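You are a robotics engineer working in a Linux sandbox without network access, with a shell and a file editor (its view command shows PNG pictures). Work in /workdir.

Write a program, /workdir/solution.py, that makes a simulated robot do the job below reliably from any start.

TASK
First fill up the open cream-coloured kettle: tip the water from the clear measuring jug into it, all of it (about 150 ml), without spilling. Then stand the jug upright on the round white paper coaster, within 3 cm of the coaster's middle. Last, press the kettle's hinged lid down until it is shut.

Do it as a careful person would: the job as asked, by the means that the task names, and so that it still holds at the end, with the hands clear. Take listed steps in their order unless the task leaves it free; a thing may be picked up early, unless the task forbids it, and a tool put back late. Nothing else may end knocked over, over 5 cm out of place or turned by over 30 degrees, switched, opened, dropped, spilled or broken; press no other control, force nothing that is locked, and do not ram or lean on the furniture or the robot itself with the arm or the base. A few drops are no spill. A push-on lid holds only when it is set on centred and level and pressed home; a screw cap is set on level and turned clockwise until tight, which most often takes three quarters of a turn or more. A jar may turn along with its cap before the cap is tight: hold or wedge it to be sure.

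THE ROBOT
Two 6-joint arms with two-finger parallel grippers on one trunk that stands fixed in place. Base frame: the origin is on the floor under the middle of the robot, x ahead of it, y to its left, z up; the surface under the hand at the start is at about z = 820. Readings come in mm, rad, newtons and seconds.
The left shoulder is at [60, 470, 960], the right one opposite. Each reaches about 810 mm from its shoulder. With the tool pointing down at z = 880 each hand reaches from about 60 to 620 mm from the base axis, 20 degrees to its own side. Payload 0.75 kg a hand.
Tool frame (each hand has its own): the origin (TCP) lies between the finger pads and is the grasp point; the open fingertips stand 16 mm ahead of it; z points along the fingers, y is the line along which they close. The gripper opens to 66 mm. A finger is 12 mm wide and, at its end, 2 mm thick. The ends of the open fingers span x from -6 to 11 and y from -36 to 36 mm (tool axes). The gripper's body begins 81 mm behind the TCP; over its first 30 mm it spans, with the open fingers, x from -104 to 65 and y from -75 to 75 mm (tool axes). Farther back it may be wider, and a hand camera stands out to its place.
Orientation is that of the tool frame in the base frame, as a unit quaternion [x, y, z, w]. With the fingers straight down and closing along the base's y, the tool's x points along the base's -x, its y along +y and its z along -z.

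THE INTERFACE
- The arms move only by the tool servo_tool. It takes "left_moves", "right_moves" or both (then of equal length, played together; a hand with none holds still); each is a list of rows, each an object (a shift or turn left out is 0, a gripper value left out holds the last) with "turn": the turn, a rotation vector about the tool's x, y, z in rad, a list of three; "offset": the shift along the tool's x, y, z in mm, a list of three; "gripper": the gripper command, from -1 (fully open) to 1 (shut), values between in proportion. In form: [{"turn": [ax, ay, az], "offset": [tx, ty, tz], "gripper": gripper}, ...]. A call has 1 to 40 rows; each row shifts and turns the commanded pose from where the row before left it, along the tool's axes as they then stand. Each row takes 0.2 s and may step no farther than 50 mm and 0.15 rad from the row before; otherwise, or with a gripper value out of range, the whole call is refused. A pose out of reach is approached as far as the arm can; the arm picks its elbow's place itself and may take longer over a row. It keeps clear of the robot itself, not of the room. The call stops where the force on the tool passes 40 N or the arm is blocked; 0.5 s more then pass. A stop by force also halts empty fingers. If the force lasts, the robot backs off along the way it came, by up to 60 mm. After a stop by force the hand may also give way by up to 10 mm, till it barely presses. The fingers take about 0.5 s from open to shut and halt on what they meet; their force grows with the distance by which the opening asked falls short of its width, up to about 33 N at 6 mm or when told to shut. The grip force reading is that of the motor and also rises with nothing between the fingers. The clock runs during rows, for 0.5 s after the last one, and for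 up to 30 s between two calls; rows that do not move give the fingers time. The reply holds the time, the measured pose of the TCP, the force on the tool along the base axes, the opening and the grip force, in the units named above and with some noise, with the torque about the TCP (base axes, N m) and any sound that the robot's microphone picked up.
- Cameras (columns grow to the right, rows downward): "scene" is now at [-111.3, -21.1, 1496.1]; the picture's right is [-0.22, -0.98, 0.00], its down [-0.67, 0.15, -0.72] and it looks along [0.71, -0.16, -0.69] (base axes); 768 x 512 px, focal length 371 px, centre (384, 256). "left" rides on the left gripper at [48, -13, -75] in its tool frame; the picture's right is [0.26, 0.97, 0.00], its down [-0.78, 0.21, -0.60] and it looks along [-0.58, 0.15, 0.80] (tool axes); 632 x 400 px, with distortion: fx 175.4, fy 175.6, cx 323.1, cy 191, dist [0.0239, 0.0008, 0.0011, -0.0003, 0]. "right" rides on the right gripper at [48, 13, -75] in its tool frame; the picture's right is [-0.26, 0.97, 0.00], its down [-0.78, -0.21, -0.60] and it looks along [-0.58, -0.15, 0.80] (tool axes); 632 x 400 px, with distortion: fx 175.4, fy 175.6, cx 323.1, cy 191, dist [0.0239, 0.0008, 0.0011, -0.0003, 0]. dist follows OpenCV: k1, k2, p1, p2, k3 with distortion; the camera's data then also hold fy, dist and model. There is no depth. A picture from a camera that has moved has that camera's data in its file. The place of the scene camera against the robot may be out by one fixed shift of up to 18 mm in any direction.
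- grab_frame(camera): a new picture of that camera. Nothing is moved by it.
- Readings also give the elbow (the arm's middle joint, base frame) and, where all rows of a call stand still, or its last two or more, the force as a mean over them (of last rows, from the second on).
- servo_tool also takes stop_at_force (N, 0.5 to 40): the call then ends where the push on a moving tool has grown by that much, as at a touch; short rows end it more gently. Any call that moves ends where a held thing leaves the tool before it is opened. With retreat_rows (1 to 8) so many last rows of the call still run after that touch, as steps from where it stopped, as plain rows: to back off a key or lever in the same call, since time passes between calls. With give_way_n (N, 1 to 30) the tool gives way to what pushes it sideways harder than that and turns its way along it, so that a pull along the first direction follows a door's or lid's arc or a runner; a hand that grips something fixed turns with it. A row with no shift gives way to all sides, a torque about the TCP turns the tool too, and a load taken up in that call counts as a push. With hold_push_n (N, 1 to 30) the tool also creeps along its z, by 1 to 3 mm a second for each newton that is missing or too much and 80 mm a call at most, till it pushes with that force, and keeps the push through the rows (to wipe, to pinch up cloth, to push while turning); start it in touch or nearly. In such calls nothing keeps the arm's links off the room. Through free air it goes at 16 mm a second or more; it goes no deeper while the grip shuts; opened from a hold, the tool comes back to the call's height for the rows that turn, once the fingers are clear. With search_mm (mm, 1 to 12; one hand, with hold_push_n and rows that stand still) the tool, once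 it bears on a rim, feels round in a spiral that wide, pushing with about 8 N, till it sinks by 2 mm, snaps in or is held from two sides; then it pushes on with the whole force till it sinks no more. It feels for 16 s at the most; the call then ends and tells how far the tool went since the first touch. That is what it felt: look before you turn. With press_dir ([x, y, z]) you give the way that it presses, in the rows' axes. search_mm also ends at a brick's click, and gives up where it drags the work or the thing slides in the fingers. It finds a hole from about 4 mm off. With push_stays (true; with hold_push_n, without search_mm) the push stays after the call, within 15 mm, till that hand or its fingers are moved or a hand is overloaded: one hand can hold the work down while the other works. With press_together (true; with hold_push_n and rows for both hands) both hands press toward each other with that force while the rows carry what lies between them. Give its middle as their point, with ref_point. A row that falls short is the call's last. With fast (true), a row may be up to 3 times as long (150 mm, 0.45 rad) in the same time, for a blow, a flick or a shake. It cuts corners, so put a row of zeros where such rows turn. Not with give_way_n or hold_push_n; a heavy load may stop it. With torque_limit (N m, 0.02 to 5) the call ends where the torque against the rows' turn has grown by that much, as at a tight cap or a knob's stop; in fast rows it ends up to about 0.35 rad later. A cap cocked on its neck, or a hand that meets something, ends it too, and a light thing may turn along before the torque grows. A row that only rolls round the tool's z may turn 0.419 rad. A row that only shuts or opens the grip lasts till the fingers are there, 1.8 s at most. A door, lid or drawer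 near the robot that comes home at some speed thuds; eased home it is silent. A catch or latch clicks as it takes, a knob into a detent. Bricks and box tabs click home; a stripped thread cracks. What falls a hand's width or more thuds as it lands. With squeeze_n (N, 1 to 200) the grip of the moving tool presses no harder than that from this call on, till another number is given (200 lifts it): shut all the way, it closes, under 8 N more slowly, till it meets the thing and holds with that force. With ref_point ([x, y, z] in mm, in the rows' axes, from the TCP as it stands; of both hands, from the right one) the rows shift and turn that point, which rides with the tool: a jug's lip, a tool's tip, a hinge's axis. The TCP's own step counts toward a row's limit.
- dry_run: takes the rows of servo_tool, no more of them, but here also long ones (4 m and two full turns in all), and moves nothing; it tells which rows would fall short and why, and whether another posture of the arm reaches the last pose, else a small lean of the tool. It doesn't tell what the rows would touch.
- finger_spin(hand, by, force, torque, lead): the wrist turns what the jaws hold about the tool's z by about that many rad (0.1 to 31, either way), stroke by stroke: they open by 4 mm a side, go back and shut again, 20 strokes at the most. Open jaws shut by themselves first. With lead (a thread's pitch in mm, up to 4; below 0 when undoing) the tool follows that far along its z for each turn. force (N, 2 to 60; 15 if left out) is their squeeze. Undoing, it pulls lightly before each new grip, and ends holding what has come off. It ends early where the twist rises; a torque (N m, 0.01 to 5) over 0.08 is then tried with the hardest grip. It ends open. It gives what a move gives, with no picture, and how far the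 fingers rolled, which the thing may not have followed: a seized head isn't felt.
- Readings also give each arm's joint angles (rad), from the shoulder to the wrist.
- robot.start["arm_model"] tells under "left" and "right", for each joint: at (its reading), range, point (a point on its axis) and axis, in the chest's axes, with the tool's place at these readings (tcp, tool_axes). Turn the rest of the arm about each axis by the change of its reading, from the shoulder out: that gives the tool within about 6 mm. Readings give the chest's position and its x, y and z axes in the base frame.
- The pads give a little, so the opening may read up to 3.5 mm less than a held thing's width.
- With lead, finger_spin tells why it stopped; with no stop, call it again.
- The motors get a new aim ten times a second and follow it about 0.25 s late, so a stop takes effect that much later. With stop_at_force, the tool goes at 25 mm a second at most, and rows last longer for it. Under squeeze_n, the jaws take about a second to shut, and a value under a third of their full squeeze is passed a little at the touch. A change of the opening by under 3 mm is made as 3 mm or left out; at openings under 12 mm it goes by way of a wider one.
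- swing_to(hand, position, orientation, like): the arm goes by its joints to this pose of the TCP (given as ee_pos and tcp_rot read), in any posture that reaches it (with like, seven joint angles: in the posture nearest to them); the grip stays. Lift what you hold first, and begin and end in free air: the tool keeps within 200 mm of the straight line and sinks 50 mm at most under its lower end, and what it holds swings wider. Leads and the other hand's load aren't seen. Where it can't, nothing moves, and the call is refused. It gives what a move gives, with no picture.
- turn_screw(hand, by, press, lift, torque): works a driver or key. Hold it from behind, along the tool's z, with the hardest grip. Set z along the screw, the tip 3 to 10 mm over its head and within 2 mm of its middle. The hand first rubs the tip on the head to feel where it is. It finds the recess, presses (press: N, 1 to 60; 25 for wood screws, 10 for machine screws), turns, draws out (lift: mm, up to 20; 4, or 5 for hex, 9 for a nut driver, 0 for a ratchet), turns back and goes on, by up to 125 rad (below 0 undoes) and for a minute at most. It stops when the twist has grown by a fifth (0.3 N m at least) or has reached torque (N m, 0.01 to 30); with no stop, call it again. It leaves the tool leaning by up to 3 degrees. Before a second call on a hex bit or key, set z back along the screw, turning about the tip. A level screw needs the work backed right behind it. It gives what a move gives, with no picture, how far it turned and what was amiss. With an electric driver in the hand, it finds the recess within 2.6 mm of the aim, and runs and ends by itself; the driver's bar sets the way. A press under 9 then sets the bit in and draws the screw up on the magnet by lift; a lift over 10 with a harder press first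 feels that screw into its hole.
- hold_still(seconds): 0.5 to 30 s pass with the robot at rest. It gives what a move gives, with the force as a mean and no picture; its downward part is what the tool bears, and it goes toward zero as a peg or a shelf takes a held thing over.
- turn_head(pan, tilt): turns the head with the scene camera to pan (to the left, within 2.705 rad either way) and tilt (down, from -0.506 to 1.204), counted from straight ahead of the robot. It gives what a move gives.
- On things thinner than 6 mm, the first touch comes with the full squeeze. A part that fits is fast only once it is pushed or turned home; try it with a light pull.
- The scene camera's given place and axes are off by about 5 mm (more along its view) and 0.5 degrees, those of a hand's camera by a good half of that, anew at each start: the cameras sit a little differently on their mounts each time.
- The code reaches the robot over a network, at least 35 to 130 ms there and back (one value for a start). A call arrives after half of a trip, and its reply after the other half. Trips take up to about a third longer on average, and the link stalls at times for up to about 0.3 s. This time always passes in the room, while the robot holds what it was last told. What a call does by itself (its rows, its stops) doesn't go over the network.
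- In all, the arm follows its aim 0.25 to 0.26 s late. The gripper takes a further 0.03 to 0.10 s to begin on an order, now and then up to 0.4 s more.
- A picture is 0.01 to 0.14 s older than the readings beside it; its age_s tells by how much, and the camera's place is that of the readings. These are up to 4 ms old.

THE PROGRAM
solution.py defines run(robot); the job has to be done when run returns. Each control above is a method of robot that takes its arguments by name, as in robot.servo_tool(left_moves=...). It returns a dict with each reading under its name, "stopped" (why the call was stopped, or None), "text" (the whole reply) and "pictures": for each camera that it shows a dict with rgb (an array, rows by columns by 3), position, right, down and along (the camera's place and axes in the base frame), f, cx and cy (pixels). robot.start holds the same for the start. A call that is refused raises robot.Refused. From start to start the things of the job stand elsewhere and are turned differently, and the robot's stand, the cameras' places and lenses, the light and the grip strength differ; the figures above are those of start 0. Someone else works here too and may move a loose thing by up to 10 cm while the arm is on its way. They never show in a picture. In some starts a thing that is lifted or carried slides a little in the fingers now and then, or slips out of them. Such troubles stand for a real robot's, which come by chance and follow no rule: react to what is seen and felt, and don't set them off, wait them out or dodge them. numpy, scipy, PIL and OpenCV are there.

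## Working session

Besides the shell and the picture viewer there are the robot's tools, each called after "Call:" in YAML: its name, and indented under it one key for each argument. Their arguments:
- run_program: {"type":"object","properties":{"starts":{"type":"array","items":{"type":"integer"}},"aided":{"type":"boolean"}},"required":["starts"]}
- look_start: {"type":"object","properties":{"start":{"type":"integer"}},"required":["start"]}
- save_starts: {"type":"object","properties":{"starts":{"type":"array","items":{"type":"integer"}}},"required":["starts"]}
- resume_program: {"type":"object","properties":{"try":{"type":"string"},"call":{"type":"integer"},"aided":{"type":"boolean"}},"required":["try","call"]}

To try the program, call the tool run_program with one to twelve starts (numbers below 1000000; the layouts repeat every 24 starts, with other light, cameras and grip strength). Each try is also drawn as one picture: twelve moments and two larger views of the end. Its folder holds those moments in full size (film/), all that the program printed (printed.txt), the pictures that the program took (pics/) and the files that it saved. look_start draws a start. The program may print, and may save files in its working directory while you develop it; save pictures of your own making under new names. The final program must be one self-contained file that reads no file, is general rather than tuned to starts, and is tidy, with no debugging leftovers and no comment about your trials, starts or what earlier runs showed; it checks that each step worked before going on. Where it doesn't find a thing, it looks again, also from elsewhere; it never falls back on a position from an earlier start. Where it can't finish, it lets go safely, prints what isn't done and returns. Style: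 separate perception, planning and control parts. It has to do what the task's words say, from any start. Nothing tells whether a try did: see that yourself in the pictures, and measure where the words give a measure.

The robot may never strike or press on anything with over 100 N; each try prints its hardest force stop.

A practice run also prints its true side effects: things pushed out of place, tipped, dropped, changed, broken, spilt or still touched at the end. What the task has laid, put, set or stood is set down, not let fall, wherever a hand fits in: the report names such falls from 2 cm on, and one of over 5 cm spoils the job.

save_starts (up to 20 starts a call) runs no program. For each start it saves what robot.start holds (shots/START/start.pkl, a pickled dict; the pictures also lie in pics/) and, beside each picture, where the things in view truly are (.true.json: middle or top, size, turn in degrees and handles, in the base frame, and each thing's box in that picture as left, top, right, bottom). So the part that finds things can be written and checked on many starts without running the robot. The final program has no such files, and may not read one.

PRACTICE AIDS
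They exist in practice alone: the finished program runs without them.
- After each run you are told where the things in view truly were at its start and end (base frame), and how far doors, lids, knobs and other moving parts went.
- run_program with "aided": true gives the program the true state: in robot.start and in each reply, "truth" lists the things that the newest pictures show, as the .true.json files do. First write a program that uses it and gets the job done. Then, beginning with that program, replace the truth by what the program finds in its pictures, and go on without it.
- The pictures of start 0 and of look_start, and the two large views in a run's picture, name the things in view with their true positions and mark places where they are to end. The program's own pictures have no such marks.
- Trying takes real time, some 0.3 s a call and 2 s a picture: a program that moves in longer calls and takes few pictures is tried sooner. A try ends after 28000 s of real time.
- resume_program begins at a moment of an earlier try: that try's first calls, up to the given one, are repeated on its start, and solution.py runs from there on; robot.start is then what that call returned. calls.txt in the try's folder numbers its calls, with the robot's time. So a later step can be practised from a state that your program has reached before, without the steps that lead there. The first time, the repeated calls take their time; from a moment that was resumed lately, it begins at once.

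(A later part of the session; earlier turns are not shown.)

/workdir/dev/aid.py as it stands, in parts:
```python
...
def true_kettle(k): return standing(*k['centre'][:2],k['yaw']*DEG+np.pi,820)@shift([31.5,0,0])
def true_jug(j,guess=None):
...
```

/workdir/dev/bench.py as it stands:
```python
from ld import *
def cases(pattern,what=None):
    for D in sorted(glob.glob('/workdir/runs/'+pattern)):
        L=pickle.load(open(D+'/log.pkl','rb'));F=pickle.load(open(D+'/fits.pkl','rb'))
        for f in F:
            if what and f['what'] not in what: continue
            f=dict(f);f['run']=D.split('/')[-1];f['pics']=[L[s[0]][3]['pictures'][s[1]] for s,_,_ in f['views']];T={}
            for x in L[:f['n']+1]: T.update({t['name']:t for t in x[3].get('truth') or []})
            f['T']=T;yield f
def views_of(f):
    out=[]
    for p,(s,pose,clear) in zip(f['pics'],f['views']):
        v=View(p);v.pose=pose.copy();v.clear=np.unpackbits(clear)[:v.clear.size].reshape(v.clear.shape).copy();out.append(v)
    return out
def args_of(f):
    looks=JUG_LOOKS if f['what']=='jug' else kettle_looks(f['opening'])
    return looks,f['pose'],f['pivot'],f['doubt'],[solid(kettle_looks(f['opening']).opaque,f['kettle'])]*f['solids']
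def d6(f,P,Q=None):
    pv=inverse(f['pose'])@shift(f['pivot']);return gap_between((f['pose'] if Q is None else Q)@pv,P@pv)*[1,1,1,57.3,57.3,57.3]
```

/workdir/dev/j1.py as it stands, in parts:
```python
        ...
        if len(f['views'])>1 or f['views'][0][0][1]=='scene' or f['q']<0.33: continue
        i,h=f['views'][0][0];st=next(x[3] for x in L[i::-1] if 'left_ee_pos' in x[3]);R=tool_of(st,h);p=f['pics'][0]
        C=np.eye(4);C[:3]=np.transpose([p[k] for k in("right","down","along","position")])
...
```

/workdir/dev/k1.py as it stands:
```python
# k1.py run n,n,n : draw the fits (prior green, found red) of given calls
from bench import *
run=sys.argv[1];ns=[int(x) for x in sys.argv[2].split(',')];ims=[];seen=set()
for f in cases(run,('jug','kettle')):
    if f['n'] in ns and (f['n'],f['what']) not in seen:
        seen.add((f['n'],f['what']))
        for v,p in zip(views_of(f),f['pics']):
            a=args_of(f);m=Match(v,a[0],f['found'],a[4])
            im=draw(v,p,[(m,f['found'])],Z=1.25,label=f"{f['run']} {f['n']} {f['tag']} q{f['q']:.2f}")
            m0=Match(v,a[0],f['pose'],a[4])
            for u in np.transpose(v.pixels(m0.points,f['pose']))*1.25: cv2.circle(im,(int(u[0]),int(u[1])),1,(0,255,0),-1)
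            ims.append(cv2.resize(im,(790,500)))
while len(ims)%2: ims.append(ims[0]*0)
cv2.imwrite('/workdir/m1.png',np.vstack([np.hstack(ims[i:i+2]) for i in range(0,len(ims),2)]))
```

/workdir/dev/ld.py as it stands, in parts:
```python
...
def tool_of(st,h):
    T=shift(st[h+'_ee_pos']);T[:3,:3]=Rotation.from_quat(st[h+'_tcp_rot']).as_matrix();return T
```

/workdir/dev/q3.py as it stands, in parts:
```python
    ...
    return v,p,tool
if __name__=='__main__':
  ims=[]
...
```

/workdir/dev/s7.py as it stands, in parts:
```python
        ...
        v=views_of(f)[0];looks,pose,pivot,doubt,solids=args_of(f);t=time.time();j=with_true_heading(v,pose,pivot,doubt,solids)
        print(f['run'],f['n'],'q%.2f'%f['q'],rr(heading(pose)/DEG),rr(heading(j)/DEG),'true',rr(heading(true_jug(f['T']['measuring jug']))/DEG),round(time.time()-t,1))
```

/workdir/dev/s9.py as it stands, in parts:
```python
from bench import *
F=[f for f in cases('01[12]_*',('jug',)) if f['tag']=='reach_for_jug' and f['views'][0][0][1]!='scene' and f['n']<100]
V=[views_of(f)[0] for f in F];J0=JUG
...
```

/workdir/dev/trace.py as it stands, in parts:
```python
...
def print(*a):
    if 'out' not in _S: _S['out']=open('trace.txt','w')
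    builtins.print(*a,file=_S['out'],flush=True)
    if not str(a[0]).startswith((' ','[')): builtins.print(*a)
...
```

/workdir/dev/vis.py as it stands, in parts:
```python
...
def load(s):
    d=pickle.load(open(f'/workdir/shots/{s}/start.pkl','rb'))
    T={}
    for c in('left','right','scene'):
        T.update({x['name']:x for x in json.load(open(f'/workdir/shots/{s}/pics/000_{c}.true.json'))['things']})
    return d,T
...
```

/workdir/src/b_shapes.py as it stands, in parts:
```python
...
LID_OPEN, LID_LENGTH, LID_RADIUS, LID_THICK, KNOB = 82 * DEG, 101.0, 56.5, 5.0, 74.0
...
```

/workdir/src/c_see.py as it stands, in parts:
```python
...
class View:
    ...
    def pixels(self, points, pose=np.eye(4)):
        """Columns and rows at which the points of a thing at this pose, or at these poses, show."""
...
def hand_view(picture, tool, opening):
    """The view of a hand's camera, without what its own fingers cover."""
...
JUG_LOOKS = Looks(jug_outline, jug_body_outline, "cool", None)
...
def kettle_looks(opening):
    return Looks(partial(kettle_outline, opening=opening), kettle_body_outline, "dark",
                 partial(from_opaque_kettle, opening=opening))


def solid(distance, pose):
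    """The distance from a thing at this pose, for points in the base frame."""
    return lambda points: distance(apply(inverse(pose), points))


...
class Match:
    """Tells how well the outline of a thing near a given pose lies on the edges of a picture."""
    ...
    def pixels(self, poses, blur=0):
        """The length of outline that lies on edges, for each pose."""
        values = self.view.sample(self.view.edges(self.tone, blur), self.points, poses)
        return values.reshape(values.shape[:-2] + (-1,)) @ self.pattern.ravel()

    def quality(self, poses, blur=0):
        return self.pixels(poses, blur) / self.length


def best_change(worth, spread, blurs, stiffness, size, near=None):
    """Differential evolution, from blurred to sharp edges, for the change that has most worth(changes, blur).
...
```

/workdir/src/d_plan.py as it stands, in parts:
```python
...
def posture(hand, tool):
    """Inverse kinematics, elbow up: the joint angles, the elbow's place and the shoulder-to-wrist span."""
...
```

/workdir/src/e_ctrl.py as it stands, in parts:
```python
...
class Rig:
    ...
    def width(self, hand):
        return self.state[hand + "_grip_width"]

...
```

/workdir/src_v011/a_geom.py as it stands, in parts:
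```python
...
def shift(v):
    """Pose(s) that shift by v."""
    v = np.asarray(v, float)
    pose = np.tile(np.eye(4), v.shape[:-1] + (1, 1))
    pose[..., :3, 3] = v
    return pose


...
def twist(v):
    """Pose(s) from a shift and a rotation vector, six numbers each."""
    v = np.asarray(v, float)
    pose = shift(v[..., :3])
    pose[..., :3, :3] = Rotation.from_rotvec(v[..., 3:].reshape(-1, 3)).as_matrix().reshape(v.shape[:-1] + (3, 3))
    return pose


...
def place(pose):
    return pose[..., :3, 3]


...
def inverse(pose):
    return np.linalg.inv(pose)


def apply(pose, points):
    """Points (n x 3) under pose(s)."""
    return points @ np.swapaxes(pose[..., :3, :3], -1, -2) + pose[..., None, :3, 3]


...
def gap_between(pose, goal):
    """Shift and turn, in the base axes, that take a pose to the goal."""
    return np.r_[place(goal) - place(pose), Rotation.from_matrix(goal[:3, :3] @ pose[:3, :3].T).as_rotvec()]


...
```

View /workdir/m1.png

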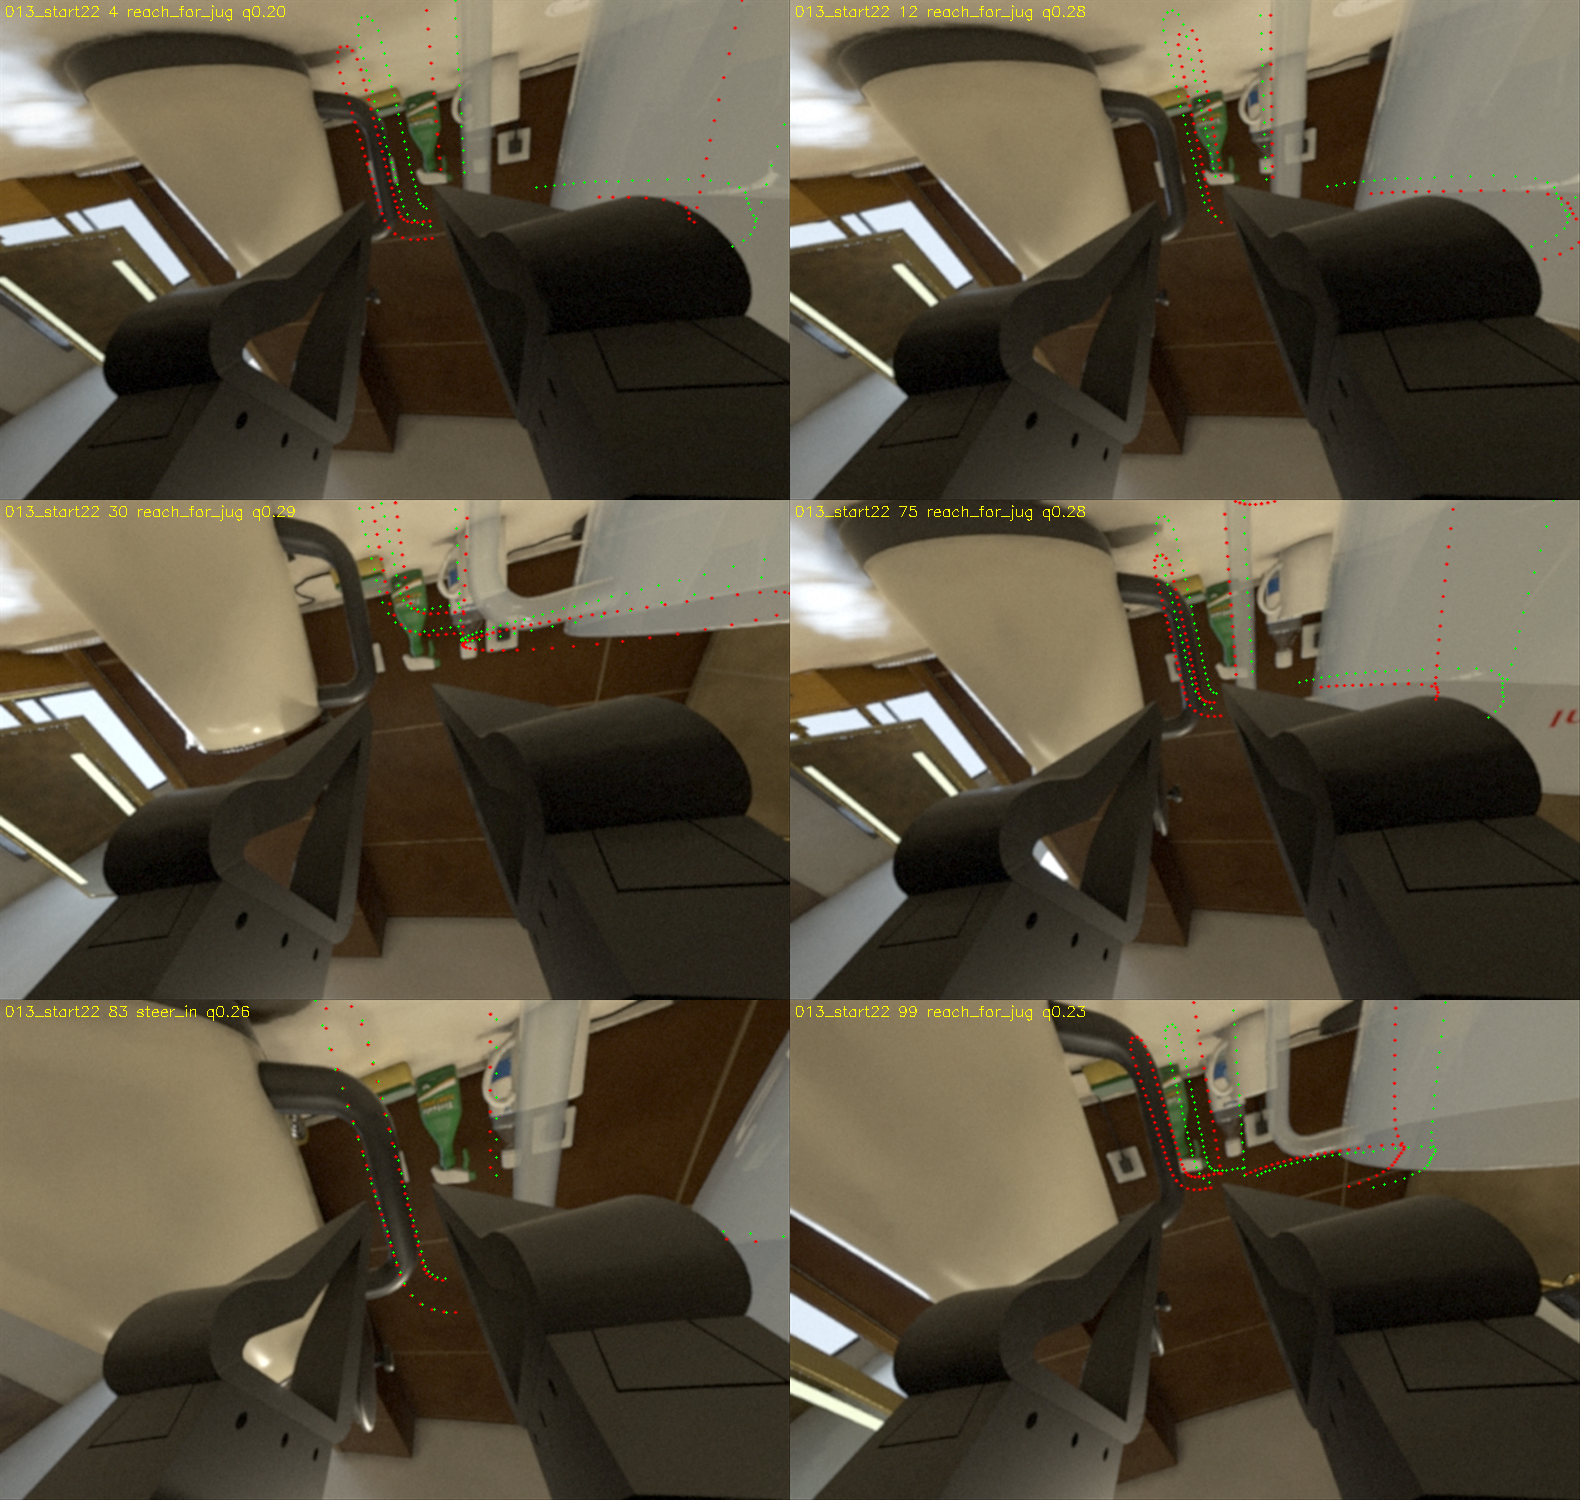

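```bash
cd /workdir/dev && cat > k2.py <<'E'
# true error of the hand from its view on true jug + kettle (joint fit, wide doubt)
from bench import *
def joint(view,J,K,opening,pivot,doubt):
    items=[(JUG_LOOKS,J,[solid(kettle_looks(opening).opaque,K)]),(kettle_looks(opening),K,[solid(from_jug,J)])]
    spread=np.repeat(doubt,3)
    def mv(c): return shift(pivot)@twist(c)@shift(-pivot)
    def imp(change,blurs):
        M=np.eye(4) if change is None else mv(change)
        ms=[(Match(view,l,M@p,[(lambda P,s=s:s(apply(inverse(M),P))) for s in ss]),p) for l,p,ss in items]
        on=lambda c,b:sum(m.pixels(mv(c)@p,b) for m,p in ms)
        L=sum(m.length for m,_ in ms)
        c=best_change(on,spread,blurs,3+L/200,150,change)
        return c,[float(m.quality(mv(c)@p,.7)) for m,p in ms],on(c,.7)
    fits=[imp(imp(imp(None,b)[0],(4,2,1))[0],(2,1,.7)) for b in((16,10,6,3),(10,6,3),(6,3,1.5))]
    c,q,_=max(fits,key=lambda f:f[2]);return mv(c),q
if __name__=='__main__':
    run=sys.argv[1];seen=set()
    L=pickle.load(open(glob.glob(f'/workdir/runs/{run}/log.pkl')[0],'rb'))
    for f in cases(run,('jug',)):
        if f['tag']=='reach_for_jug' and f['n'] not in seen:
            seen.add(f['n']);h=f['views'][0][0][1];st=[x[3] for x in L[:f['n']+1] if 'left_ee_pos' in x[3]][-1]
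            T=tool_of(st,h);v=hand_view(f['pics'][0],T,st[h+'_grip_width'])
            M,q=joint(v,true_jug(f['T']['measuring jug']),true_kettle(f['T']['kettle']),LID_OPEN,place(T),(25,.1))
            print(f['n'],h,np.round(q,2),(gap_between(T,inverse(M)@T)*[1,1,1,57.3,57.3,57.3]).round(1),posture(h,T)[0].round(2),flush=True)
E
python3 k2.py 013_start22
```

```text
4 right [0.65 0.68] [ 25.9 -24.4  -3.8  -3.   -2.7  -5. ] [ 1.62  0.77  1.36 -1.38  1.48  2.13]
8 left [0.48 0.38] [-0.3 -9.9  7.4 -1.5 -3.4 -3.6] [-1.91  0.06  2.64  1.85  1.22 -2.71]
12 right [0.66 0.66] [ 24.4 -25.3  -1.5  -3.3  -1.7  -5.1] [ 1.62  0.76  1.39 -1.39  1.46  2.14]
16 left [0.45 0.44] [ -0.6 -10.1   7.3  -1.4  -3.7  -3.3] [-1.93  0.11  2.56  1.74  1.26 -2.67]
20 right [0.6 0.7] [ 26.4 -24.5  -3.5  -2.9  -3.   -4.8] [ 1.61  0.76  1.39 -1.41  1.44  2.14]
25 right [0.58 0.72] [ 24.7 -23.3  -3.4  -3.4  -2.3  -5.4] [ 1.61  0.78  1.35 -1.4   1.45  2.11]
30 right [0.52 0.58] [  8.9 -28.   -5.   -3.6  -2.6  -2.1] [ 1.61  0.68  1.32 -1.39  1.47  1.97]
34 left [0.5 0.5] [ 2.3 -9.2  7.7 -0.6 -4.6 -2. ] [-1.8   0.37  2.11  1.46  1.39 -2.47]
50 left [0.52 0.54] [ 2.6 -9.4  7.8 -0.6 -4.6 -1.9] [-1.77  0.28  2.18  1.52  1.31 -2.44]
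75 right [0.65 0.59] [ 25.3 -24.8  -3.8  -3.   -3.1  -4.8] [ 1.59  0.74  1.41 -1.39  1.48  2.15]
99 right [0.67 0.6 ] [ 30.  -22.1   2.9  -2.1  -3.1  -5. ] [ 1.51  0.5   1.82 -1.68  1.22  2.34]
104 right [0.7  0.61] [ 33.5 -19.9   4.7  -2.1  -2.4  -5.2] [ 1.51  0.5   1.83 -1.69  1.22  2.34]
109 right [0.68 0.58] [ 31.1 -20.6   3.9  -2.   -2.5  -5.6] [ 1.51  0.5   1.82 -1.68  1.22  2.33]
```

```bash
cd /workdir && cut -c1-200 runs/013_start19/trace.txt | head -230
```

```text
[0 t0.0] fill_kettle 
    1 world K [478.0, -97.0, -50.0] J [498.0, 215.0, 92.0] C None CHANGED TRUE [477.0, -101.0, -49.0] [492.0, 202.0, 90.0] None
[1 t0.0] reach_for_jug 
[1 t0.0] travel ('left', [387.0, 117.0, 943.0], [0.98, 0.04, -0.21])
      2 follow left err [2.7, 1.4, 3.7, 0.2, -0.4, 0.4] lag [-3.0, -1.0, -2.0] F [0.0, -3.0, 5.0] w 29.9
    3 world K [478.0, -97.0, -50.0] J [499.0, 215.0, 93.0] C None  TRUE [477.0, -101.0, -49.0] [492.0, 202.0, 90.0] None
      4 locate jug x1 q0.35 [15.2, 16.0, 8.1, 3.4, -2.3, 0.2]
      4 locate jug x1 q0.31 [-0.8, -9.2, -0.8, 0.0, 0.6, 2.3]
      4 locate jug x1 q0.31 [7.0, 7.5, 0.8, 3.3, -2.3, 0.0]
      4 locate jug x1 q0.36 [14.2, 10.4, 13.9, 2.1, -1.7, 1.7]
      4 locate jug x1 q0.32 [-1.6, 0.9, 14.3, 2.5, -1.5, -0.3]
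[4 t7.5] travel ('left', [456.0, 93.0, 1020.0], [0.7, 0.32, -0.64])
      5 follow left err [-1.1, -0.6, 0.3, 0.3, -0.4, -0.4] lag [1.0, 1.0, 3.0] F [-11.0, 17.0, -4.0] w 29.9
    6 world K [478.0, -97.0, -50.0] J [499.0, 215.0, 114.0] C None  TRUE [477.0, -101.0, -49.0] [492.0, 202.0, 90.0] [654.0, 187.0]
      7 locate jug x1 q0.38 [-13.1, -22.7, -4.9, -0.5, -2.0, -1.7]
      7 locate jug x1 q0.35 [-12.5, -23.2, -4.4, -1.0, -2.5, -0.5]
      7 locate jug x1 q0.49 [-12.2, -21.1, -4.6, -1.0, -1.6, -1.8]
      7 locate jug x1 q0.36 [-11.3, -23.8, -4.1, -0.4, -1.2, -1.5]
      7 locate jug x1 q0.35 [-9.8, -24.4, -4.6, -0.9, -2.6, 0.6]
[7 t12.5] travel ('left', [389.0, 117.0, 943.0], [0.98, 0.04, -0.21])
      8 follow left err [2.3, 2.2, 4.5, -0.2, -0.6, 0.4] lag [-2.0, -2.0, -2.0] F [0.0, -2.0, 4.0] w 29.9
    9 world K [478.0, -97.0, -50.0] J [498.0, 215.0, 92.0] C None  TRUE [477.0, -101.0, -49.0] [492.0, 202.0, 90.0] [654.0, 187.0]
      10 locate jug x1 q0.34 [15.8, 16.3, 9.0, 3.2, -2.1, 0.2]
      10 locate jug x1 q0.32 [-1.6, -10.7, 2.6, 0.9, -0.3, 2.6]
      10 locate jug x1 q0.30 [5.7, 8.6, 1.9, 3.2, -1.9, -0.8]
      10 locate jug x1 q0.35 [14.0, 11.7, 12.8, 2.4, -2.1, 1.3]
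      10 locate jug x1 q0.32 [-0.7, -2.5, 12.7, 2.7, -2.0, 0.9]
[10 t18.3] travel ('left', [454.0, 94.0, 1020.0], [0.7, 0.31, -0.64])
      11 follow left err [-2.0, -0.3, -0.3, 0.4, -0.5, -0.0] lag [2.0, 1.0, 3.0] F [-9.0, 18.0, -4.0] w 29.9
    12 world K [478.0, -97.0, -50.0] J [498.0, 215.0, 114.0] C None  TRUE [477.0, -101.0, -49.0] [492.0, 202.0, 90.0] [654.0, 187.0]
      13 locate jug x1 q0.39 [-11.7, -22.7, -4.4, -0.9, -1.7, -1.7]
      13 locate jug x1 q0.30 [-8.0, -7.9, -4.9, -1.2, -0.1, -3.9]
      13 locate jug x1 q0.50 [-12.3, -21.7, -4.1, -1.2, -1.4, -2.3]
      13 locate jug x1 q0.35 [-7.0, -22.3, -2.0, -1.1, -0.1, -1.3]
      13 locate jug x1 q0.35 [-10.0, -24.1, -4.0, -1.3, -2.6, 0.2]
[13 t23.4] travel ('left', [386.0, 119.0, 943.0], [0.98, 0.03, -0.21])
      14 follow left err [2.2, 0.6, 5.8, -0.3, -0.6, 0.6] lag [-2.0, -1.0, -4.0] F [-0.0, -1.0, 5.0] w 29.9
    15 world K [478.0, -97.0, -50.0] J [499.0, 215.0, 92.0] C [665.0, 192.0, 0.0] CHANGED TRUE [477.0, -101.0, -49.0] [492.0, 202.0, 90.0] [654.0, 187.0]
Trouble: the things do not stay where they are
[15 t28.9] clear_hands 
[15 t28.9] withdraw 
[15 t28.9] travel ('left', [301.0, 470.0, 1158.0], [-0.01, -0.0, -1.0])
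      16 follow left err [-2.3, -0.1, -0.5, 0.2, -0.6, 0.2] lag [2.0, 0.0, 1.0] F [-8.0, -1.0, -10.0] w 66.1
[16 t34.9] fill_kettle 
    17 world K [478.0, -97.0, -50.0] J [498.0, 215.0, 92.0] C [665.0, 192.0, 0.0]  TRUE [477.0, -101.0, -49.0] [492.0, 202.0, 90.0] [654.0, 187.0]
[17 t34.9] reach_for_jug 
[17 t34.9] travel ('left', [387.0, 117.0, 943.0], [0.98, 0.04, -0.21])
      18 follow left err [3.0, 1.6, 4.5, -0.0, -0.4, 0.4] lag [-3.0, -2.0, -2.0] F [-0.0, -4.0, 5.0] w 29.9
    19 world K [478.0, -97.0, -50.0] J [498.0, 215.0, 92.0] C [665.0, 192.0, 0.0]  TRUE [477.0, -101.0, -49.0] [492.0, 202.0, 90.0] [654.0, 187.0]
      20 locate jug x1 q0.35 [15.3, 15.5, 6.8, 3.7, -2.6, 0.2]
      20 locate jug x1 q0.32 [0.6, -11.6, 2.4, 1.1, -0.1, 3.3]
      20 locate jug x1 q0.29 [7.4, 8.4, 2.0, 2.7, -1.7, -0.2]
      20 locate jug x1 q0.36 [14.5, 10.4, 12.3, 2.6, -2.1, 1.6]
      20 locate jug x1 q0.32 [-2.4, 4.1, 13.1, 2.7, -1.6, -1.6]
[20 t41.2] travel ('left', [455.0, 94.0, 1020.0], [0.7, 0.31, -0.64])
      21 follow left err [-2.0, -0.0, 0.9, 0.5, -0.4, -0.2] lag [2.0, 0.0, 2.0] F [-10.0, 17.0, -4.0] w 29.9
    22 world K [478.0, -97.0, -50.0] J [498.0, 215.0, 114.0] C [665.0, 192.0, 0.0]  TRUE [477.0, -101.0, -49.0] [492.0, 202.0, 90.0] [654.0, 187.0]
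      23 locate jug x1 q0.39 [-12.1, -22.8, -5.3, -0.7, -2.2, -1.4]
      23 locate jug x1 q0.34 [-13.7, -3.9, 2.6, -4.3, -0.7, -5.1]
      23 locate jug x1 q0.49 [-13.1, -21.1, -5.1, -1.1, -2.1, -2.0]
      23 locate jug x1 q0.36 [-9.6, -24.5, -2.4, -2.2, -3.0, 1.2]
      23 locate jug x1 q0.36 [-10.1, -24.3, -4.5, -1.1, -2.8, 0.6]
[23 t46.1] travel ('left', [387.0, 118.0, 943.0], [0.98, 0.04, -0.21])
      24 follow left err [2.8, 1.3, 4.1, 0.0, -0.6, 0.6] lag [-3.0, -1.0, -2.0] F [0.0, -2.0, 5.0] w 29.9
    25 world K [478.0, -97.0, -50.0] J [499.0, 215.0, 92.0] C [665.0, 192.0, 0.0]  TRUE [477.0, -101.0, -49.0] [492.0, 202.0, 90.0] [654.0, 187.0]
      26 locate jug x1 q0.35 [16.4, 15.3, 8.7, 3.2, -2.0, 0.6]
      26 locate jug x1 q0.33 [-2.6, -12.0, -3.4, 2.6, -1.2, 2.4]
      26 locate jug x1 q0.29 [10.4, 6.8, 5.7, 2.5, -1.3, 1.1]
      26 locate jug x1 q0.35 [14.6, 11.5, 12.8, 2.3, -1.6, 1.3]
      26 locate jug x1 q0.32 [-1.6, 3.4, 13.9, 2.7, -1.4, -1.1]
[26 t51.7] travel ('left', [454.0, 94.0, 1020.0], [0.7, 0.31, -0.64])
      27 follow left err [-1.6, 0.1, -0.1, 0.2, -0.5, -0.1] lag [1.0, 0.0, 3.0] F [-10.0, 17.0, -5.0] w 29.9
    28 world K [478.0, -97.0, -50.0] J [499.0, 215.0, 114.0] C [665.0, 192.0, 0.0]  TRUE [477.0, -101.0, -49.0] [492.0, 202.0, 90.0] [654.0, 187.0]
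      29 locate jug x1 q0.38 [-12.2, -22.9, -4.1, -0.9, -1.9, -1.3]
      29 locate jug x1 q0.27 [5.4, -2.1, -8.4, -1.1, -0.5, 1.3]
      29 locate jug x1 q0.47 [-10.6, -21.3, -5.9, -1.0, -2.3, -0.8]
      29 locate jug x1 q0.33 [-7.4, -22.7, -3.7, -0.5, -0.5, -1.0]
      29 locate jug x1 q0.34 [-9.4, -24.0, -4.9, -0.8, -2.5, 0.5]
[29 t56.6] travel ('left', [389.0, 116.0, 943.0], [0.98, 0.05, -0.21])
      30 follow left err [1.8, 1.9, 5.1, -0.1, -0.9, 0.4] lag [-2.0, -2.0, -3.0] F [0.0, -2.0, 5.0] w 29.9
    31 world K [478.0, -97.0, -50.0] J [499.0, 215.0, 93.0] C [665.0, 192.0, 0.0]  TRUE [477.0, -101.0, -49.0] [492.0, 202.0, 90.0] [654.0, 187.0]
      32 locate jug x1 q0.35 [17.5, 15.2, 9.3, 2.8, -2.0, 1.1]
      32 locate jug x1 q0.32 [-1.1, -12.4, -2.9, 2.1, -1.0, 3.0]
      32 locate jug x1 q0.30 [6.4, 7.5, 0.7, 3.4, -2.1, -0.2]
      32 locate jug x1 q0.35 [14.4, 11.7, 11.8, 2.6, -2.1, 1.3]
      32 locate jug x1 q0.32 [-1.5, 2.4, 12.1, 2.9, -1.7, -0.7]
Trouble: the things do not stay where they are
[32 t62.2] clear_hands 
[32 t62.2] withdraw 
[32 t62.2] travel ('left', [301.0, 470.0, 1158.0], [-0.01, -0.0, -1.0])
      33 follow left err [-1.8, -0.2, 0.4, 0.5, -0.5, 0.2] lag [1.0, 0.0, 0.0] F [-8.0, -2.0, -11.0] w 66.1
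[33 t69.2] fill_kettle 
    34 world K [478.0, -97.0, -50.0] J [497.0, 215.0, 112.0] C [665.0, 192.0, 0.0]  TRUE [477.0, -101.0, -49.0] [492.0, 202.0, 90.0] [654.0, 187.0]
[34 t69.2] reach_for_jug 
[34 t69.2] travel ('left', [449.0, 95.0, 1020.0], [0.71, 0.29, -0.64])
      35 follow left err [0.6, 2.1, 0.4, 0.7, 0.2, 0.5] lag [-1.0, -2.0, 2.0] F [-8.0, 15.0, -1.0] w 29.9
    36 world K [478.0, -97.0, -50.0] J [497.0, 215.0, 112.0] C [665.0, 192.0, 0.0]  TRUE [477.0, -101.0, -49.0] [492.0, 202.0, 90.0] [654.0, 187.0]
      37 locate jug x1 q0.40 [-10.0, -23.6, -3.7, -1.2, -2.2, -1.1]
      37 locate jug x1 q0.40 [-10.0, -23.6, -3.7, -1.2, -2.2, -1.1]
[37 t74.5] take left g[3]
[37 t74.5] steer_in 
      38 follow left err [-1.1, -4.4, 9.0, -0.1, -1.3, -1.0] lag [1.0, 2.0, -9.0] F [-5.0, 4.0, 9.0] w 29.9
      39 locate jug x1 q0.43 [-3.7, 2.7, -0.4, 0.1, 0.9, 0.1]
      40 follow left err [0.7, 1.7, -6.9, -0.3, 0.5, 0.6] lag [-0.0, 0.0, -2.0] F [-2.0, 1.0, 4.0] w 29.9
      41 locate jug x1 q0.38 [-4.6, 0.8, -2.9, -0.7, -0.4, 0.2]
      42 follow left err [-3.0, -3.0, 6.1, 0.5, 0.0, -0.9] lag [3.0, 3.0, -8.0] F [-9.0, 4.0, 9.0] w 29.9
      43 locate jug x1 q0.48 [0.9, -3.3, -0.2, 1.4, 0.4, -0.1]
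      44 play left z 914.0 lag [2.0, 4.0, -10.0] F [-14.0, 12.0, 9.0] w 29.9
      44 follow left err [0.8, -1.2, 4.8, -0.4, -0.3, -0.5] lag [2.0, 4.0, -10.0] F [-14.0, 12.0, 9.0] w 29.9
      45 locate jug x1 q0.49 [2.8, -0.5, -1.0, 1.1, -0.1, 0.4]
      46 play left z 912.9 lag [2.0, 4.0, -8.0] F [-14.0, 13.0, 8.0] w 29.9
      46 follow left err [0.9, 0.4, 3.7, -0.4, -0.2, 0.2] lag [2.0, 4.0, -8.0] F [-14.0, 13.0, 8.0] w 29.9
      47 locate jug x1 q0.54 [3.6, 0.6, -1.4, 0.3, -0.2, 0.3]
      48 play left z 914.1 lag [1.0, 3.0, -8.0] F [-7.0, 4.0, 10.0] w 8.1
      49 locate jug x1 q0.55 [0.1, 0.5, 0.3, 0.0, 0.7, -0.1]
        grip [-92.6, -3.8, 93.8] w 8.1
        TRUE jug-belief [8.9, 6.7, -1.3, -0.2, -0.7, -5.5] z -0.5 tilt 0.0
      50 follow left err [0.3, 3.3, -10.0, -0.9, 0.9, 1.8] lag [1.0, -1.0, 33.0] F [2.0, -1.0, -12.0] w 8.1
      51 play left z 958.1 lag [0.0, -1.0, 29.0] F [12.0, -17.0, -6.0] w 8.1
      51 follow left err [0.7, 1.2, 4.0, -1.0, -0.1, 0.5] lag [0.0, -1.0, 29.0] F [12.0, -17.0, -6.0] w 8.1
      52 locate jug x1 q0.59 [-3.9, 1.7, -0.8, -2.0, -1.1, -1.4]
        grip [-95.7, -6.8, 94.5] w 8.1
        TRUE jug-belief [2.5, 2.2, -1.9, -0.9, 1.7, -1.7] z 37.0 tilt 4.0
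[52 t92.7] put [371.0, 200.0, 105.0]
[52 t92.7] carry 
      53 follow left err [2.3, -0.6, -4.0, 0.1, -0.0, 0.3] lag [-2.0, 1.0, 12.0] F [6.0, -10.0, -3.0] w 8.1
      54 locate jug x1 q0.58 [-0.2, -0.2, -0.3, 0.0, -0.8, 0.0]
        grip [-95.5, -7.1, 94.8] w 8.1
        TRUE jug-belief [7.7, 4.3, 3.0, -0.2, -0.2, -1.4] z 53.4 tilt 1.0
    55 world K [471.0, -113.0, -50.0] J None C [659.0, 176.0, 0.0]  TRUE [477.0, -101.0, -49.0] [380.0, 203.0, 104.0] [654.0, 187.0]
      55 locate jug x1 q0.49 [-2.1, 0.7, 8.4, -0.1, 2.6, -0.0]
        TRUE jug-belief [10.8, 3.2, -5.4, -0.6, -1.0, -1.5] z 53.4 tilt 1.0
      56 follow left err [-1.4, 1.8, -1.4, -0.0, 0.2, 0.9] lag [-1.0, -1.0, 2.0] F [0.0, -3.0, 3.0] w 8.1
      57 locate jug x1 q0.30 [0.4, -0.1, 0.8, 0.2, 0.2, 0.0]
        TRUE jug-belief [10.2, 2.9, -6.2, -1.2, -0.2, -1.8] z 25.3 tilt 1.0
[57 t98.0] touch_down 
      58 follow left err [-0.4, 0.0, -0.3, 0.2, 0.1, -0.3] lag [-0.0, -1.0, 1.0] F [-0.0, 0.0, 3.0] w 8.1
      59 play left z 918.9 lag [0.0, -0.0, -4.0] F [-0.0, -2.0, 8.0] w 8.1
[59 t101.2] withdraw 
      60 play left z 917.5 lag [-0.0, 0.0, -2.0] F [-2.0, -3.0, 6.0] w 30.2
      61 follow left err [0.8, 1.9, -5.4, 0.1, 0.0, 0.0] lag [-1.0, -2.0, 19.0] F [1.0, 1.0, -9.0] w 30.2
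[61 t105.2] travel ('left', [301.0, 470.0, 1158.0], [-0.01, -0.0, -1.0])
      62 follow left err [0.0, -1.4, 2.1, 0.3, -1.0, 0.0] lag [-3.0, 1.0, 1.0] F [8.0, -0.0, 6.0] w 66.1
[62 t109.9] fill_kettle 
    63 world K [471.0, -113.0, -50.0] J [376.0, 201.0, 105.0] C [653.0, 184.0, 0.0]  TRUE [477.0, -101.0, -49.0] [379.0, 204.0, 104.0] [654.0, 187.0]
[63 t109.9] reach_for_jug 
[63 t109.9] travel ('right', [290.0, 81.0, 943.0], [0.94, 0.25, -0.21])
      64 follow right err [4.1, -0.2, 0.7, -0.0, -0.3, -0.3] lag [-4.0, 0.0, 3.0] F [2.0, 0.0, 5.0] w 29.9
    65 world K [472.0, -113.0, -50.0] J [376.0, 201.0, 105.0] C [653.0, 184.0, 0.0]  TRUE [477.0, -101.0, -49.0] [379.0, 204.0, 104.0] [654.0, 187.0]
      66 locate jug x1 q0.65 [-1.8, 6.6, -1.3, -0.8, -1.1, -0.6]
      66 locate jug x1 q0.65 [-1.8, 6.6, -1.3, -0.8, -1.1, -0.6]
[66 t117.3] take right g[1]
[66 t117.3] steer_in 
      67 follow right err [-4.0, -3.5, -4.7, -0.7, 0.0, 0.2] lag [-0.0, 4.0, 5.0] F [-4.0, -19.0, 4.0] w 29.9
      68 locate jug x1 q0.74 [0.3, -1.2, 3.8, 0.8, -0.5, 0.1]
      69 follow right err [0.7, 1.1, -0.1, -0.2, 0.1, -0.1] lag [-1.0, 3.0, 5.0] F [-4.0, -21.0, 4.0] w 29.9
      70 locate jug x1 q0.54 [1.9, 0.6, -2.1, -1.1, 0.1, -0.6]
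      71 follow right err [0.9, 1.0, 0.4, -0.1, -0.1, 0.5] lag [-2.0, 2.0, 5.0] F [-9.0, -26.0, 5.0] w 29.9
      72 locate jug x1 q0.56 [0.1, -1.4, -0.1, 0.1, -0.3, -0.3]
      73 play right z 917.7 lag [-2.0, 2.0, 5.0] F [-6.0, -20.0, 5.0] w 5.5
      74 locate jug x1 q0.57 [1.7, 3.2, 0.5, -0.3, 1.4, 0.2]
        grip [-93.8, -7.4, 97.2] w 5.5
        TRUE jug-belief [3.7, 2.4, -0.5, 0.4, -1.4, -1.1] z 0.5 tilt 0.0
      75 follow right err [-0.1, -0.8, -15.5, -2.0, 0.5, 0.3] lag [-3.0, 2.0, 50.0] F [1.0, 5.0, -12.0] w 5.2
      76 follow right err [0.3, -0.1, 0.1, -0.6, -0.0, 0.1] lag [-3.0, 1.0, 50.0] F [2.0, 5.0, -11.0] w 5.2
      77 locate jug x1 q0.59 [-1.7, -0.2, -1.2, -1.3, -1.2, -0.6]
        grip [-94.1, -9.1, 98.3] w 5.2
        TRUE jug-belief [3.1, 2.8, -0.2, 0.0, -0.9, -0.8] z 36.1 tilt 2.0
    78 world K [472.0, -113.0, -50.0] J None C [658.0, 184.0, 0.0]  TRUE [477.0, -101.0, -49.0] [379.0, 206.0, 104.0] [654.0, 187.0]
[78 t130.8] pour (150.0, [20.0, -5.0, 252.0], 26.0)
[78 t130.8] carry 
     NOTE 79 stopped in row 4 (right hand): the force on the tool passed its limit at 40 N (the readings are from after the stop); the commanded pose is now the measured one ['stops so far: 1, the har
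Trouble: stopped in row 4 (right hand): the force on the tool passed its limit at 40 N (the readings are from after the stop); the commanded pose is now the measured one
[79 t133.8] clear_hands 
[79 t133.8] fill_kettle 
    80 world K [472.0, -113.0, -50.0] J None C [661.0, 181.0, 0.0]  TRUE [477.0, -101.0, -49.0] [367.0, 211.0, 106.0] [654.0, 187.0]
[80 t133.8] pour (150.0, [20.0, -5.0, 252.0], 26.0)
[80 t133.8] carry 
     NOTE 81 stopped in row 4 (right hand): the force on the tool passed its limit at 40 N (the readings are from after the stop); the commanded pose is now the measured one ['stops so far: 2, the har
Trouble: stopped in row 4 (right hand): the force on the tool passed its limit at 40 N (the readings are from after the stop); the commanded pose is now the measured one
[81 t136.6] clear_hands 
[81 t136.6] fill_kettle 
    82 world K [472.0, -113.0, -50.0] J None C [655.0, 184.0, 0.0]  TRUE [477.0, -101.0, -49.0] [367.0, 203.0, 107.0] [654.0, 187.0]
[82 t136.6] pour (150.0, [20.0, -5.0, 252.0], 26.0)
[82 t136.6] carry 
     NOTE 83 stopped in row 4 (right hand): the force on the tool passed its limit at 40 N (the readings are from after the stop); the commanded pose is now the measured one ['stops so far: 3, the har
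Trouble: stopped in row 4 (right hand): the force on the tool passed its limit at 40 N (the readings are from after the stop); the commanded pose is now the measured one
[83 t139.7] clear_hands 
[83 t139.7] fill_kettle 
    84 world K [471.0, -113.0, -50.0] J None C [653.0, 184.0, 0.0]  TRUE [477.0, -101.0, -49.0] [343.0, 202.0, 107.0] [654.0, 187.0]
[84 t139.7] pour (150.0, [20.0, -5.0, 252.0], 26.0)
[84 t139.7] carry 
     NOTE 85 stopped in row 4 (right hand): the force on the tool passed its limit at 40 N (the readings are from after the stop); the commanded pose is now the measured one ['stops so far: 4, the har
Trouble: stopped in row 4 (right hand): the force on the tool passed its limit at 40 N (the readings are from after the stop); the commanded pose is now the measured one
[85 t142.4] clear_hands 
[85 t142.4] fill_kettle 
    86 world K [472.0, -113.0, -50.0] J None C [655.0, 184.0, 0.0]  TRUE [477.0, -101.0, -49.0] [346.0, 197.0, 111.0] [654.0, 187.0]
[86 t142.4] pour (150.0, [20.0, -5.0, 252.0], 26.0)
[86 t142.4] carry 
     NOTE 87 None ['stops so far: 4, the hardest at 40 N']
      87 follow right err [-9.4, -8.9, -4.8, 1.7, 0.3, -0.4] lag [9.0, 8.0, 7.0] F [-13.0, -5.0, -9.0] w 5.2
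      88 locate jug x1 q0.67 [-0.8, 0.3, 1.0, 0.2, -1.3, -0.9]
        grip [-93.8, -9.8, 97.2] w 5.2
        TRUE lip [-5.0, -82.0, 289.0] believed [-7.0, -72.0, 287.0] tip 40.0 40.0
    89 world K [471.0, -113.0, -50.0] J None C [654.0, 184.0, 0.0]  TRUE [477.0, -101.0, -49.0] [430.0, -250.0, 101.0] [654.0, 187.0]
[89 t150.2] post_observer 
[89 t150.2] travel ('left', [541.0, 77.0, 1041.0], [-0.26, -0.96, 0.15])
     NOTE 90 None ['stops so far: 4, the hardest at 40 N']
      90 follow left err [0.0, 2.1, -3.7, 1.3, -0.2, -0.0] lag [-0.0, -2.0, 7.0] F [-22.0, 10.0, 2.0] w 66.1
    91 world K [471.0, -113.0, -50.0] J None C [652.0, 182.0, 0.0]  TRUE [477.0, -101.0, -49.0] [431.0, -250.0, 101.0] [654.0, 187.0]
      92 locate kettle x1 q0.59 [7.0, 11.4, 6.4, 1.8, 1.2, 3.7]
      92 locate jug x2 q0.52 [-9.5, -6.7, 6.0, 0.9, 1.4, 3.5]
        TRUE jug-belief [3.5, 7.1, -3.5, -1.4, 0.7, -3.5] z 226.9 tilt 40.0
     NOTE 93 None ['stops so far: 4, the hardest at 40 N']
      93 follow right err [-5.4, -3.5, 11.5, 1.1, -1.2, -0.1] lag [8.0, 8.0, 5.0] F [-13.0, -8.0, -8.0] w 5.2
      94 locate jug x1 q0.72 [-2.2, -0.8, -0.5, -0.2, -2.1, 0.6]
        grip [-93.8, -12.2, 97.7] w 5.2
        TRUE jug-belief [6.8, 10.5, -2.8, 0.1, -0.5, -0.6] z 224.6 tilt 45.0
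    95 world K [471.0, -113.0, -50.0] J None C [652.0, 182.0, 0.0]  TRUE [477.0, -101.0, -49.0] [502.0, -223.0, 96.0] [654.0, 187.0]
      96 locate kettle x1 q0.57 [0.2, 0.0, 0.6, 0.1, 0.1, 0.1]
      96 locate jug x2 q0.47 [1.4, -0.6, 3.1, -0.9, 0.6, -1.3]
        TRUE jug-belief [6.8, 12.1, -6.6, 1.0, -1.0, 0.6] z 224.6 tilt 45.0
     NOTE 97 None ['stops so far: 4, the hardest at 40 N']
      97 follow right err [-2.5, -4.7, 13.7, 1.2, -1.1, -0.2] lag [6.0, 9.0, 5.0] F [-10.0, -11.0, -9.0] w 5.2
      98 locate jug x1 q0.71 [-1.2, 0.6, 0.6, 0.0, -0.6, 0.1]
        grip [-93.7, -13.2, 96.7] w 5.2
        TRUE jug-belief [-1.6, 10.8, -7.2, 0.0, 2.9, -4.3] z 243.6 tilt 56.0
    99 world K [471.0, -113.0, -50.0] J None C [652.0, 182.0, 0.0]  TRUE [477.0, -101.0, -49.0] [502.0, -217.0, 97.0] [654.0, 187.0]
      100 locate kettle x1 q0.56 [-0.4, -0.2, -0.1, 0.0, -0.0, 0.0]
      100 locate jug x2 q0.54 [-0.8, 0.1, 0.1, -0.6, 0.2, -0.5]
```

```bash
cd /workdir && grep -n -B22 -A12 "^Trouble" runs/013_start21/trace.txt | cut -c1-200; cd dev; python3 k2.py 013_start19 | head -8
```

```text
7-      4 locate jug x1 q0.55 [-18.6, 4.2, -6.7, 1.3, -0.1, 2.2]
8-      4 locate jug x1 q0.55 [-18.6, 4.2, -6.7, 1.3, -0.1, 2.2]
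9-[4 t8.7] take right g[1]
10-[4 t8.7] steer_in 
11-      5 follow right err [-4.1, 1.3, 0.1, -0.1, 0.2, 0.4] lag [1.0, 2.0, 4.0] F [-5.0, -13.0, 4.0] w 30.0
12-      6 locate jug x1 q0.58 [0.1, 0.2, 0.8, -0.1, 0.3, -0.1]
13-      7 follow right err [-0.1, 1.1, 0.5, 0.1, -0.5, 0.3] lag [2.0, 1.0, 3.0] F [-7.0, -14.0, 4.0] w 30.0
14-      8 locate jug x1 q0.51 [-1.2, -0.6, 4.0, 1.2, -0.1, 0.3]
15-      9 follow right err [0.9, -1.0, -1.5, 0.1, 0.4, -0.2] lag [1.0, 2.0, 5.0] F [-10.0, -18.0, 5.0] w 30.0
16-      10 locate jug x1 q0.53 [0.5, 0.7, 1.3, 0.2, -0.4, -0.4]
17-      11 play right z 914.8 lag [0.0, 1.0, 4.0] F [-8.0, -16.0, 4.0] w 6.4
18-      12 locate jug x1 q0.54 [-0.2, 0.7, -2.9, -1.5, 0.8, -2.3]
19-        grip [-94.6, -8.7, 97.7] w 6.4
20-        TRUE jug-belief [2.5, -4.2, 5.7, 1.6, -0.8, 0.9] z 0.5 tilt 0.0
21-      13 follow right err [0.0, 0.7, -6.0, -1.3, 0.3, 0.1] lag [0.0, 0.0, 38.0] F [2.0, 2.0, -11.0] w 6.2
22-      14 locate jug x1 q0.51 [-3.2, 0.8, -2.0, -3.1, 4.0, -1.2]
23-        grip [-95.5, -11.7, 99.9] w 6.2
24-        TRUE jug-belief [0.3, -3.4, 2.3, 2.8, 0.0, 3.4] z 23.3 tilt 6.0
25-    15 world K [391.0, -190.0, -134.0] J None C [620.0, 287.0, 0.0]  TRUE [397.0, -193.0, -135.0] [485.0, 110.0, 92.0] [625.0, 280.0]
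26-[15 t21.7] pour (-170.0, [15.0, 5.0, 239.0], 31.0)
27-[15 t21.7] carry 
28-     NOTE 16 stopped in row 7 (right hand): the force on the tool passed its limit at 40 N (the readings are from after the stop); the commanded pose is now the measured one ['stops so far: 1, the 
29:Trouble: stopped in row 7 (right hand): the force on the tool passed its limit at 40 N (the readings are from after the stop); the commanded pose is now the measured one
30-[16 t25.4] clear_hands 
31-[16 t25.4] fill_kettle 
32-    17 world K [390.0, -190.0, -134.0] J None C [619.0, 287.0, 0.0]  TRUE [397.0, -193.0, -135.0] [444.0, 127.0, 92.0] [625.0, 280.0]
33-[17 t25.4] pour (-170.0, [15.0, 5.0, 239.0], 31.0)
34-[17 t25.4] carry 
35-     NOTE 18 None ['stops so far: 1, the hardest at 40 N']
36-      18 follow right err [-2.0, -6.4, -8.6, 1.9, -0.2, 0.5] lag [1.0, 1.0, 13.0] F [1.0, 9.0, -3.0] w 5.3
37-      19 locate jug x1 q0.66 [-1.4, 0.6, 1.2, 2.8, 3.5, -0.2]
38-        grip [-95.1, -13.3, 99.0] w 5.3
39-        TRUE lip [13.0, -95.0, 339.0] believed [0.0, -93.0, 337.0] tip 29.0 31.0
40-    20 world K [392.0, -190.0, -134.0] J None C [620.0, 286.0, 0.0]  TRUE [397.0, -193.0, -135.0] [281.0, -225.0, 71.0] [625.0, 280.0]
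41-[20 t31.4] post_observer 
4 left [0.53 0.16] [19.4 23.3 10.7 -0.7  0.2 -3.4] [-1.21  0.44  1.95  1.65  1.21 -2.37]
7 left [0.53 0.  ] [ 7.5 11.5  3.   2.   4.  -0.5] [-1.05  0.56  1.12  0.89  1.42 -1.59]
10 left [0.49 0.14] [16.4 18.4  7.   1.9 -3.5 -2. ] [-1.21  0.44  1.96  1.66  1.22 -2.38]
13 left [0.52 0.  ] [ 6.9 11.5  4.   1.9  4.3 -0.9] [-1.05  0.55  1.14  0.89  1.41 -1.6 ]
20 left [0.48 0.2 ] [17.4 17.5  7.6  1.8 -3.1 -1.2] [-1.21  0.43  1.96  1.66  1.21 -2.37]
23 left [0.51 0.  ] [ 5.6 11.3  2.8  1.9  3.  -0.2] [-1.05  0.56  1.13  0.89  1.42 -1.6 ]
26 left [0.48 0.22] [16.7 18.1  6.7  1.7 -3.7 -1.6] [-1.21  0.43  1.96  1.66  1.21 -2.38]
29 left [0.51 0.  ] [ 8.7 12.2  2.6  1.9  3.6  0. ] [-1.05  0.55  1.15  0.89  1.4  -1.6 ]Traceback (most recent call last):
  File "/workdir/dev/k2.py", line 24, in <module>
    print(f['n'],h,np.round(q,2),(gap_between(T,inverse(M)@T)*[1,1,1,57.3,57.3,57.3]).round(1),posture(h,T)[0].round(2),flush=True)
    ~~~~~^^^^^^^^^^^^^^^^^^^^^^^^^^^^^^^^^^^^^^^^^^^^^^^^^^^^^^^^^^^^^^^^^^^^^^^^^^^^^^^^^^^^^^^^^^^^^^^^^^^^^^^^^^^^^^^^^^^^^^^^^^
BrokenPipeError: [Errno 32] Broken pipe
Exception ignored on flushing sys.stdout:
BrokenPipeError: [Errno 32] Broken pipe
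```

```bash
cd /workdir/dev && python3 k1.py '013_start19' 4,7
```

```text
(no output)
```

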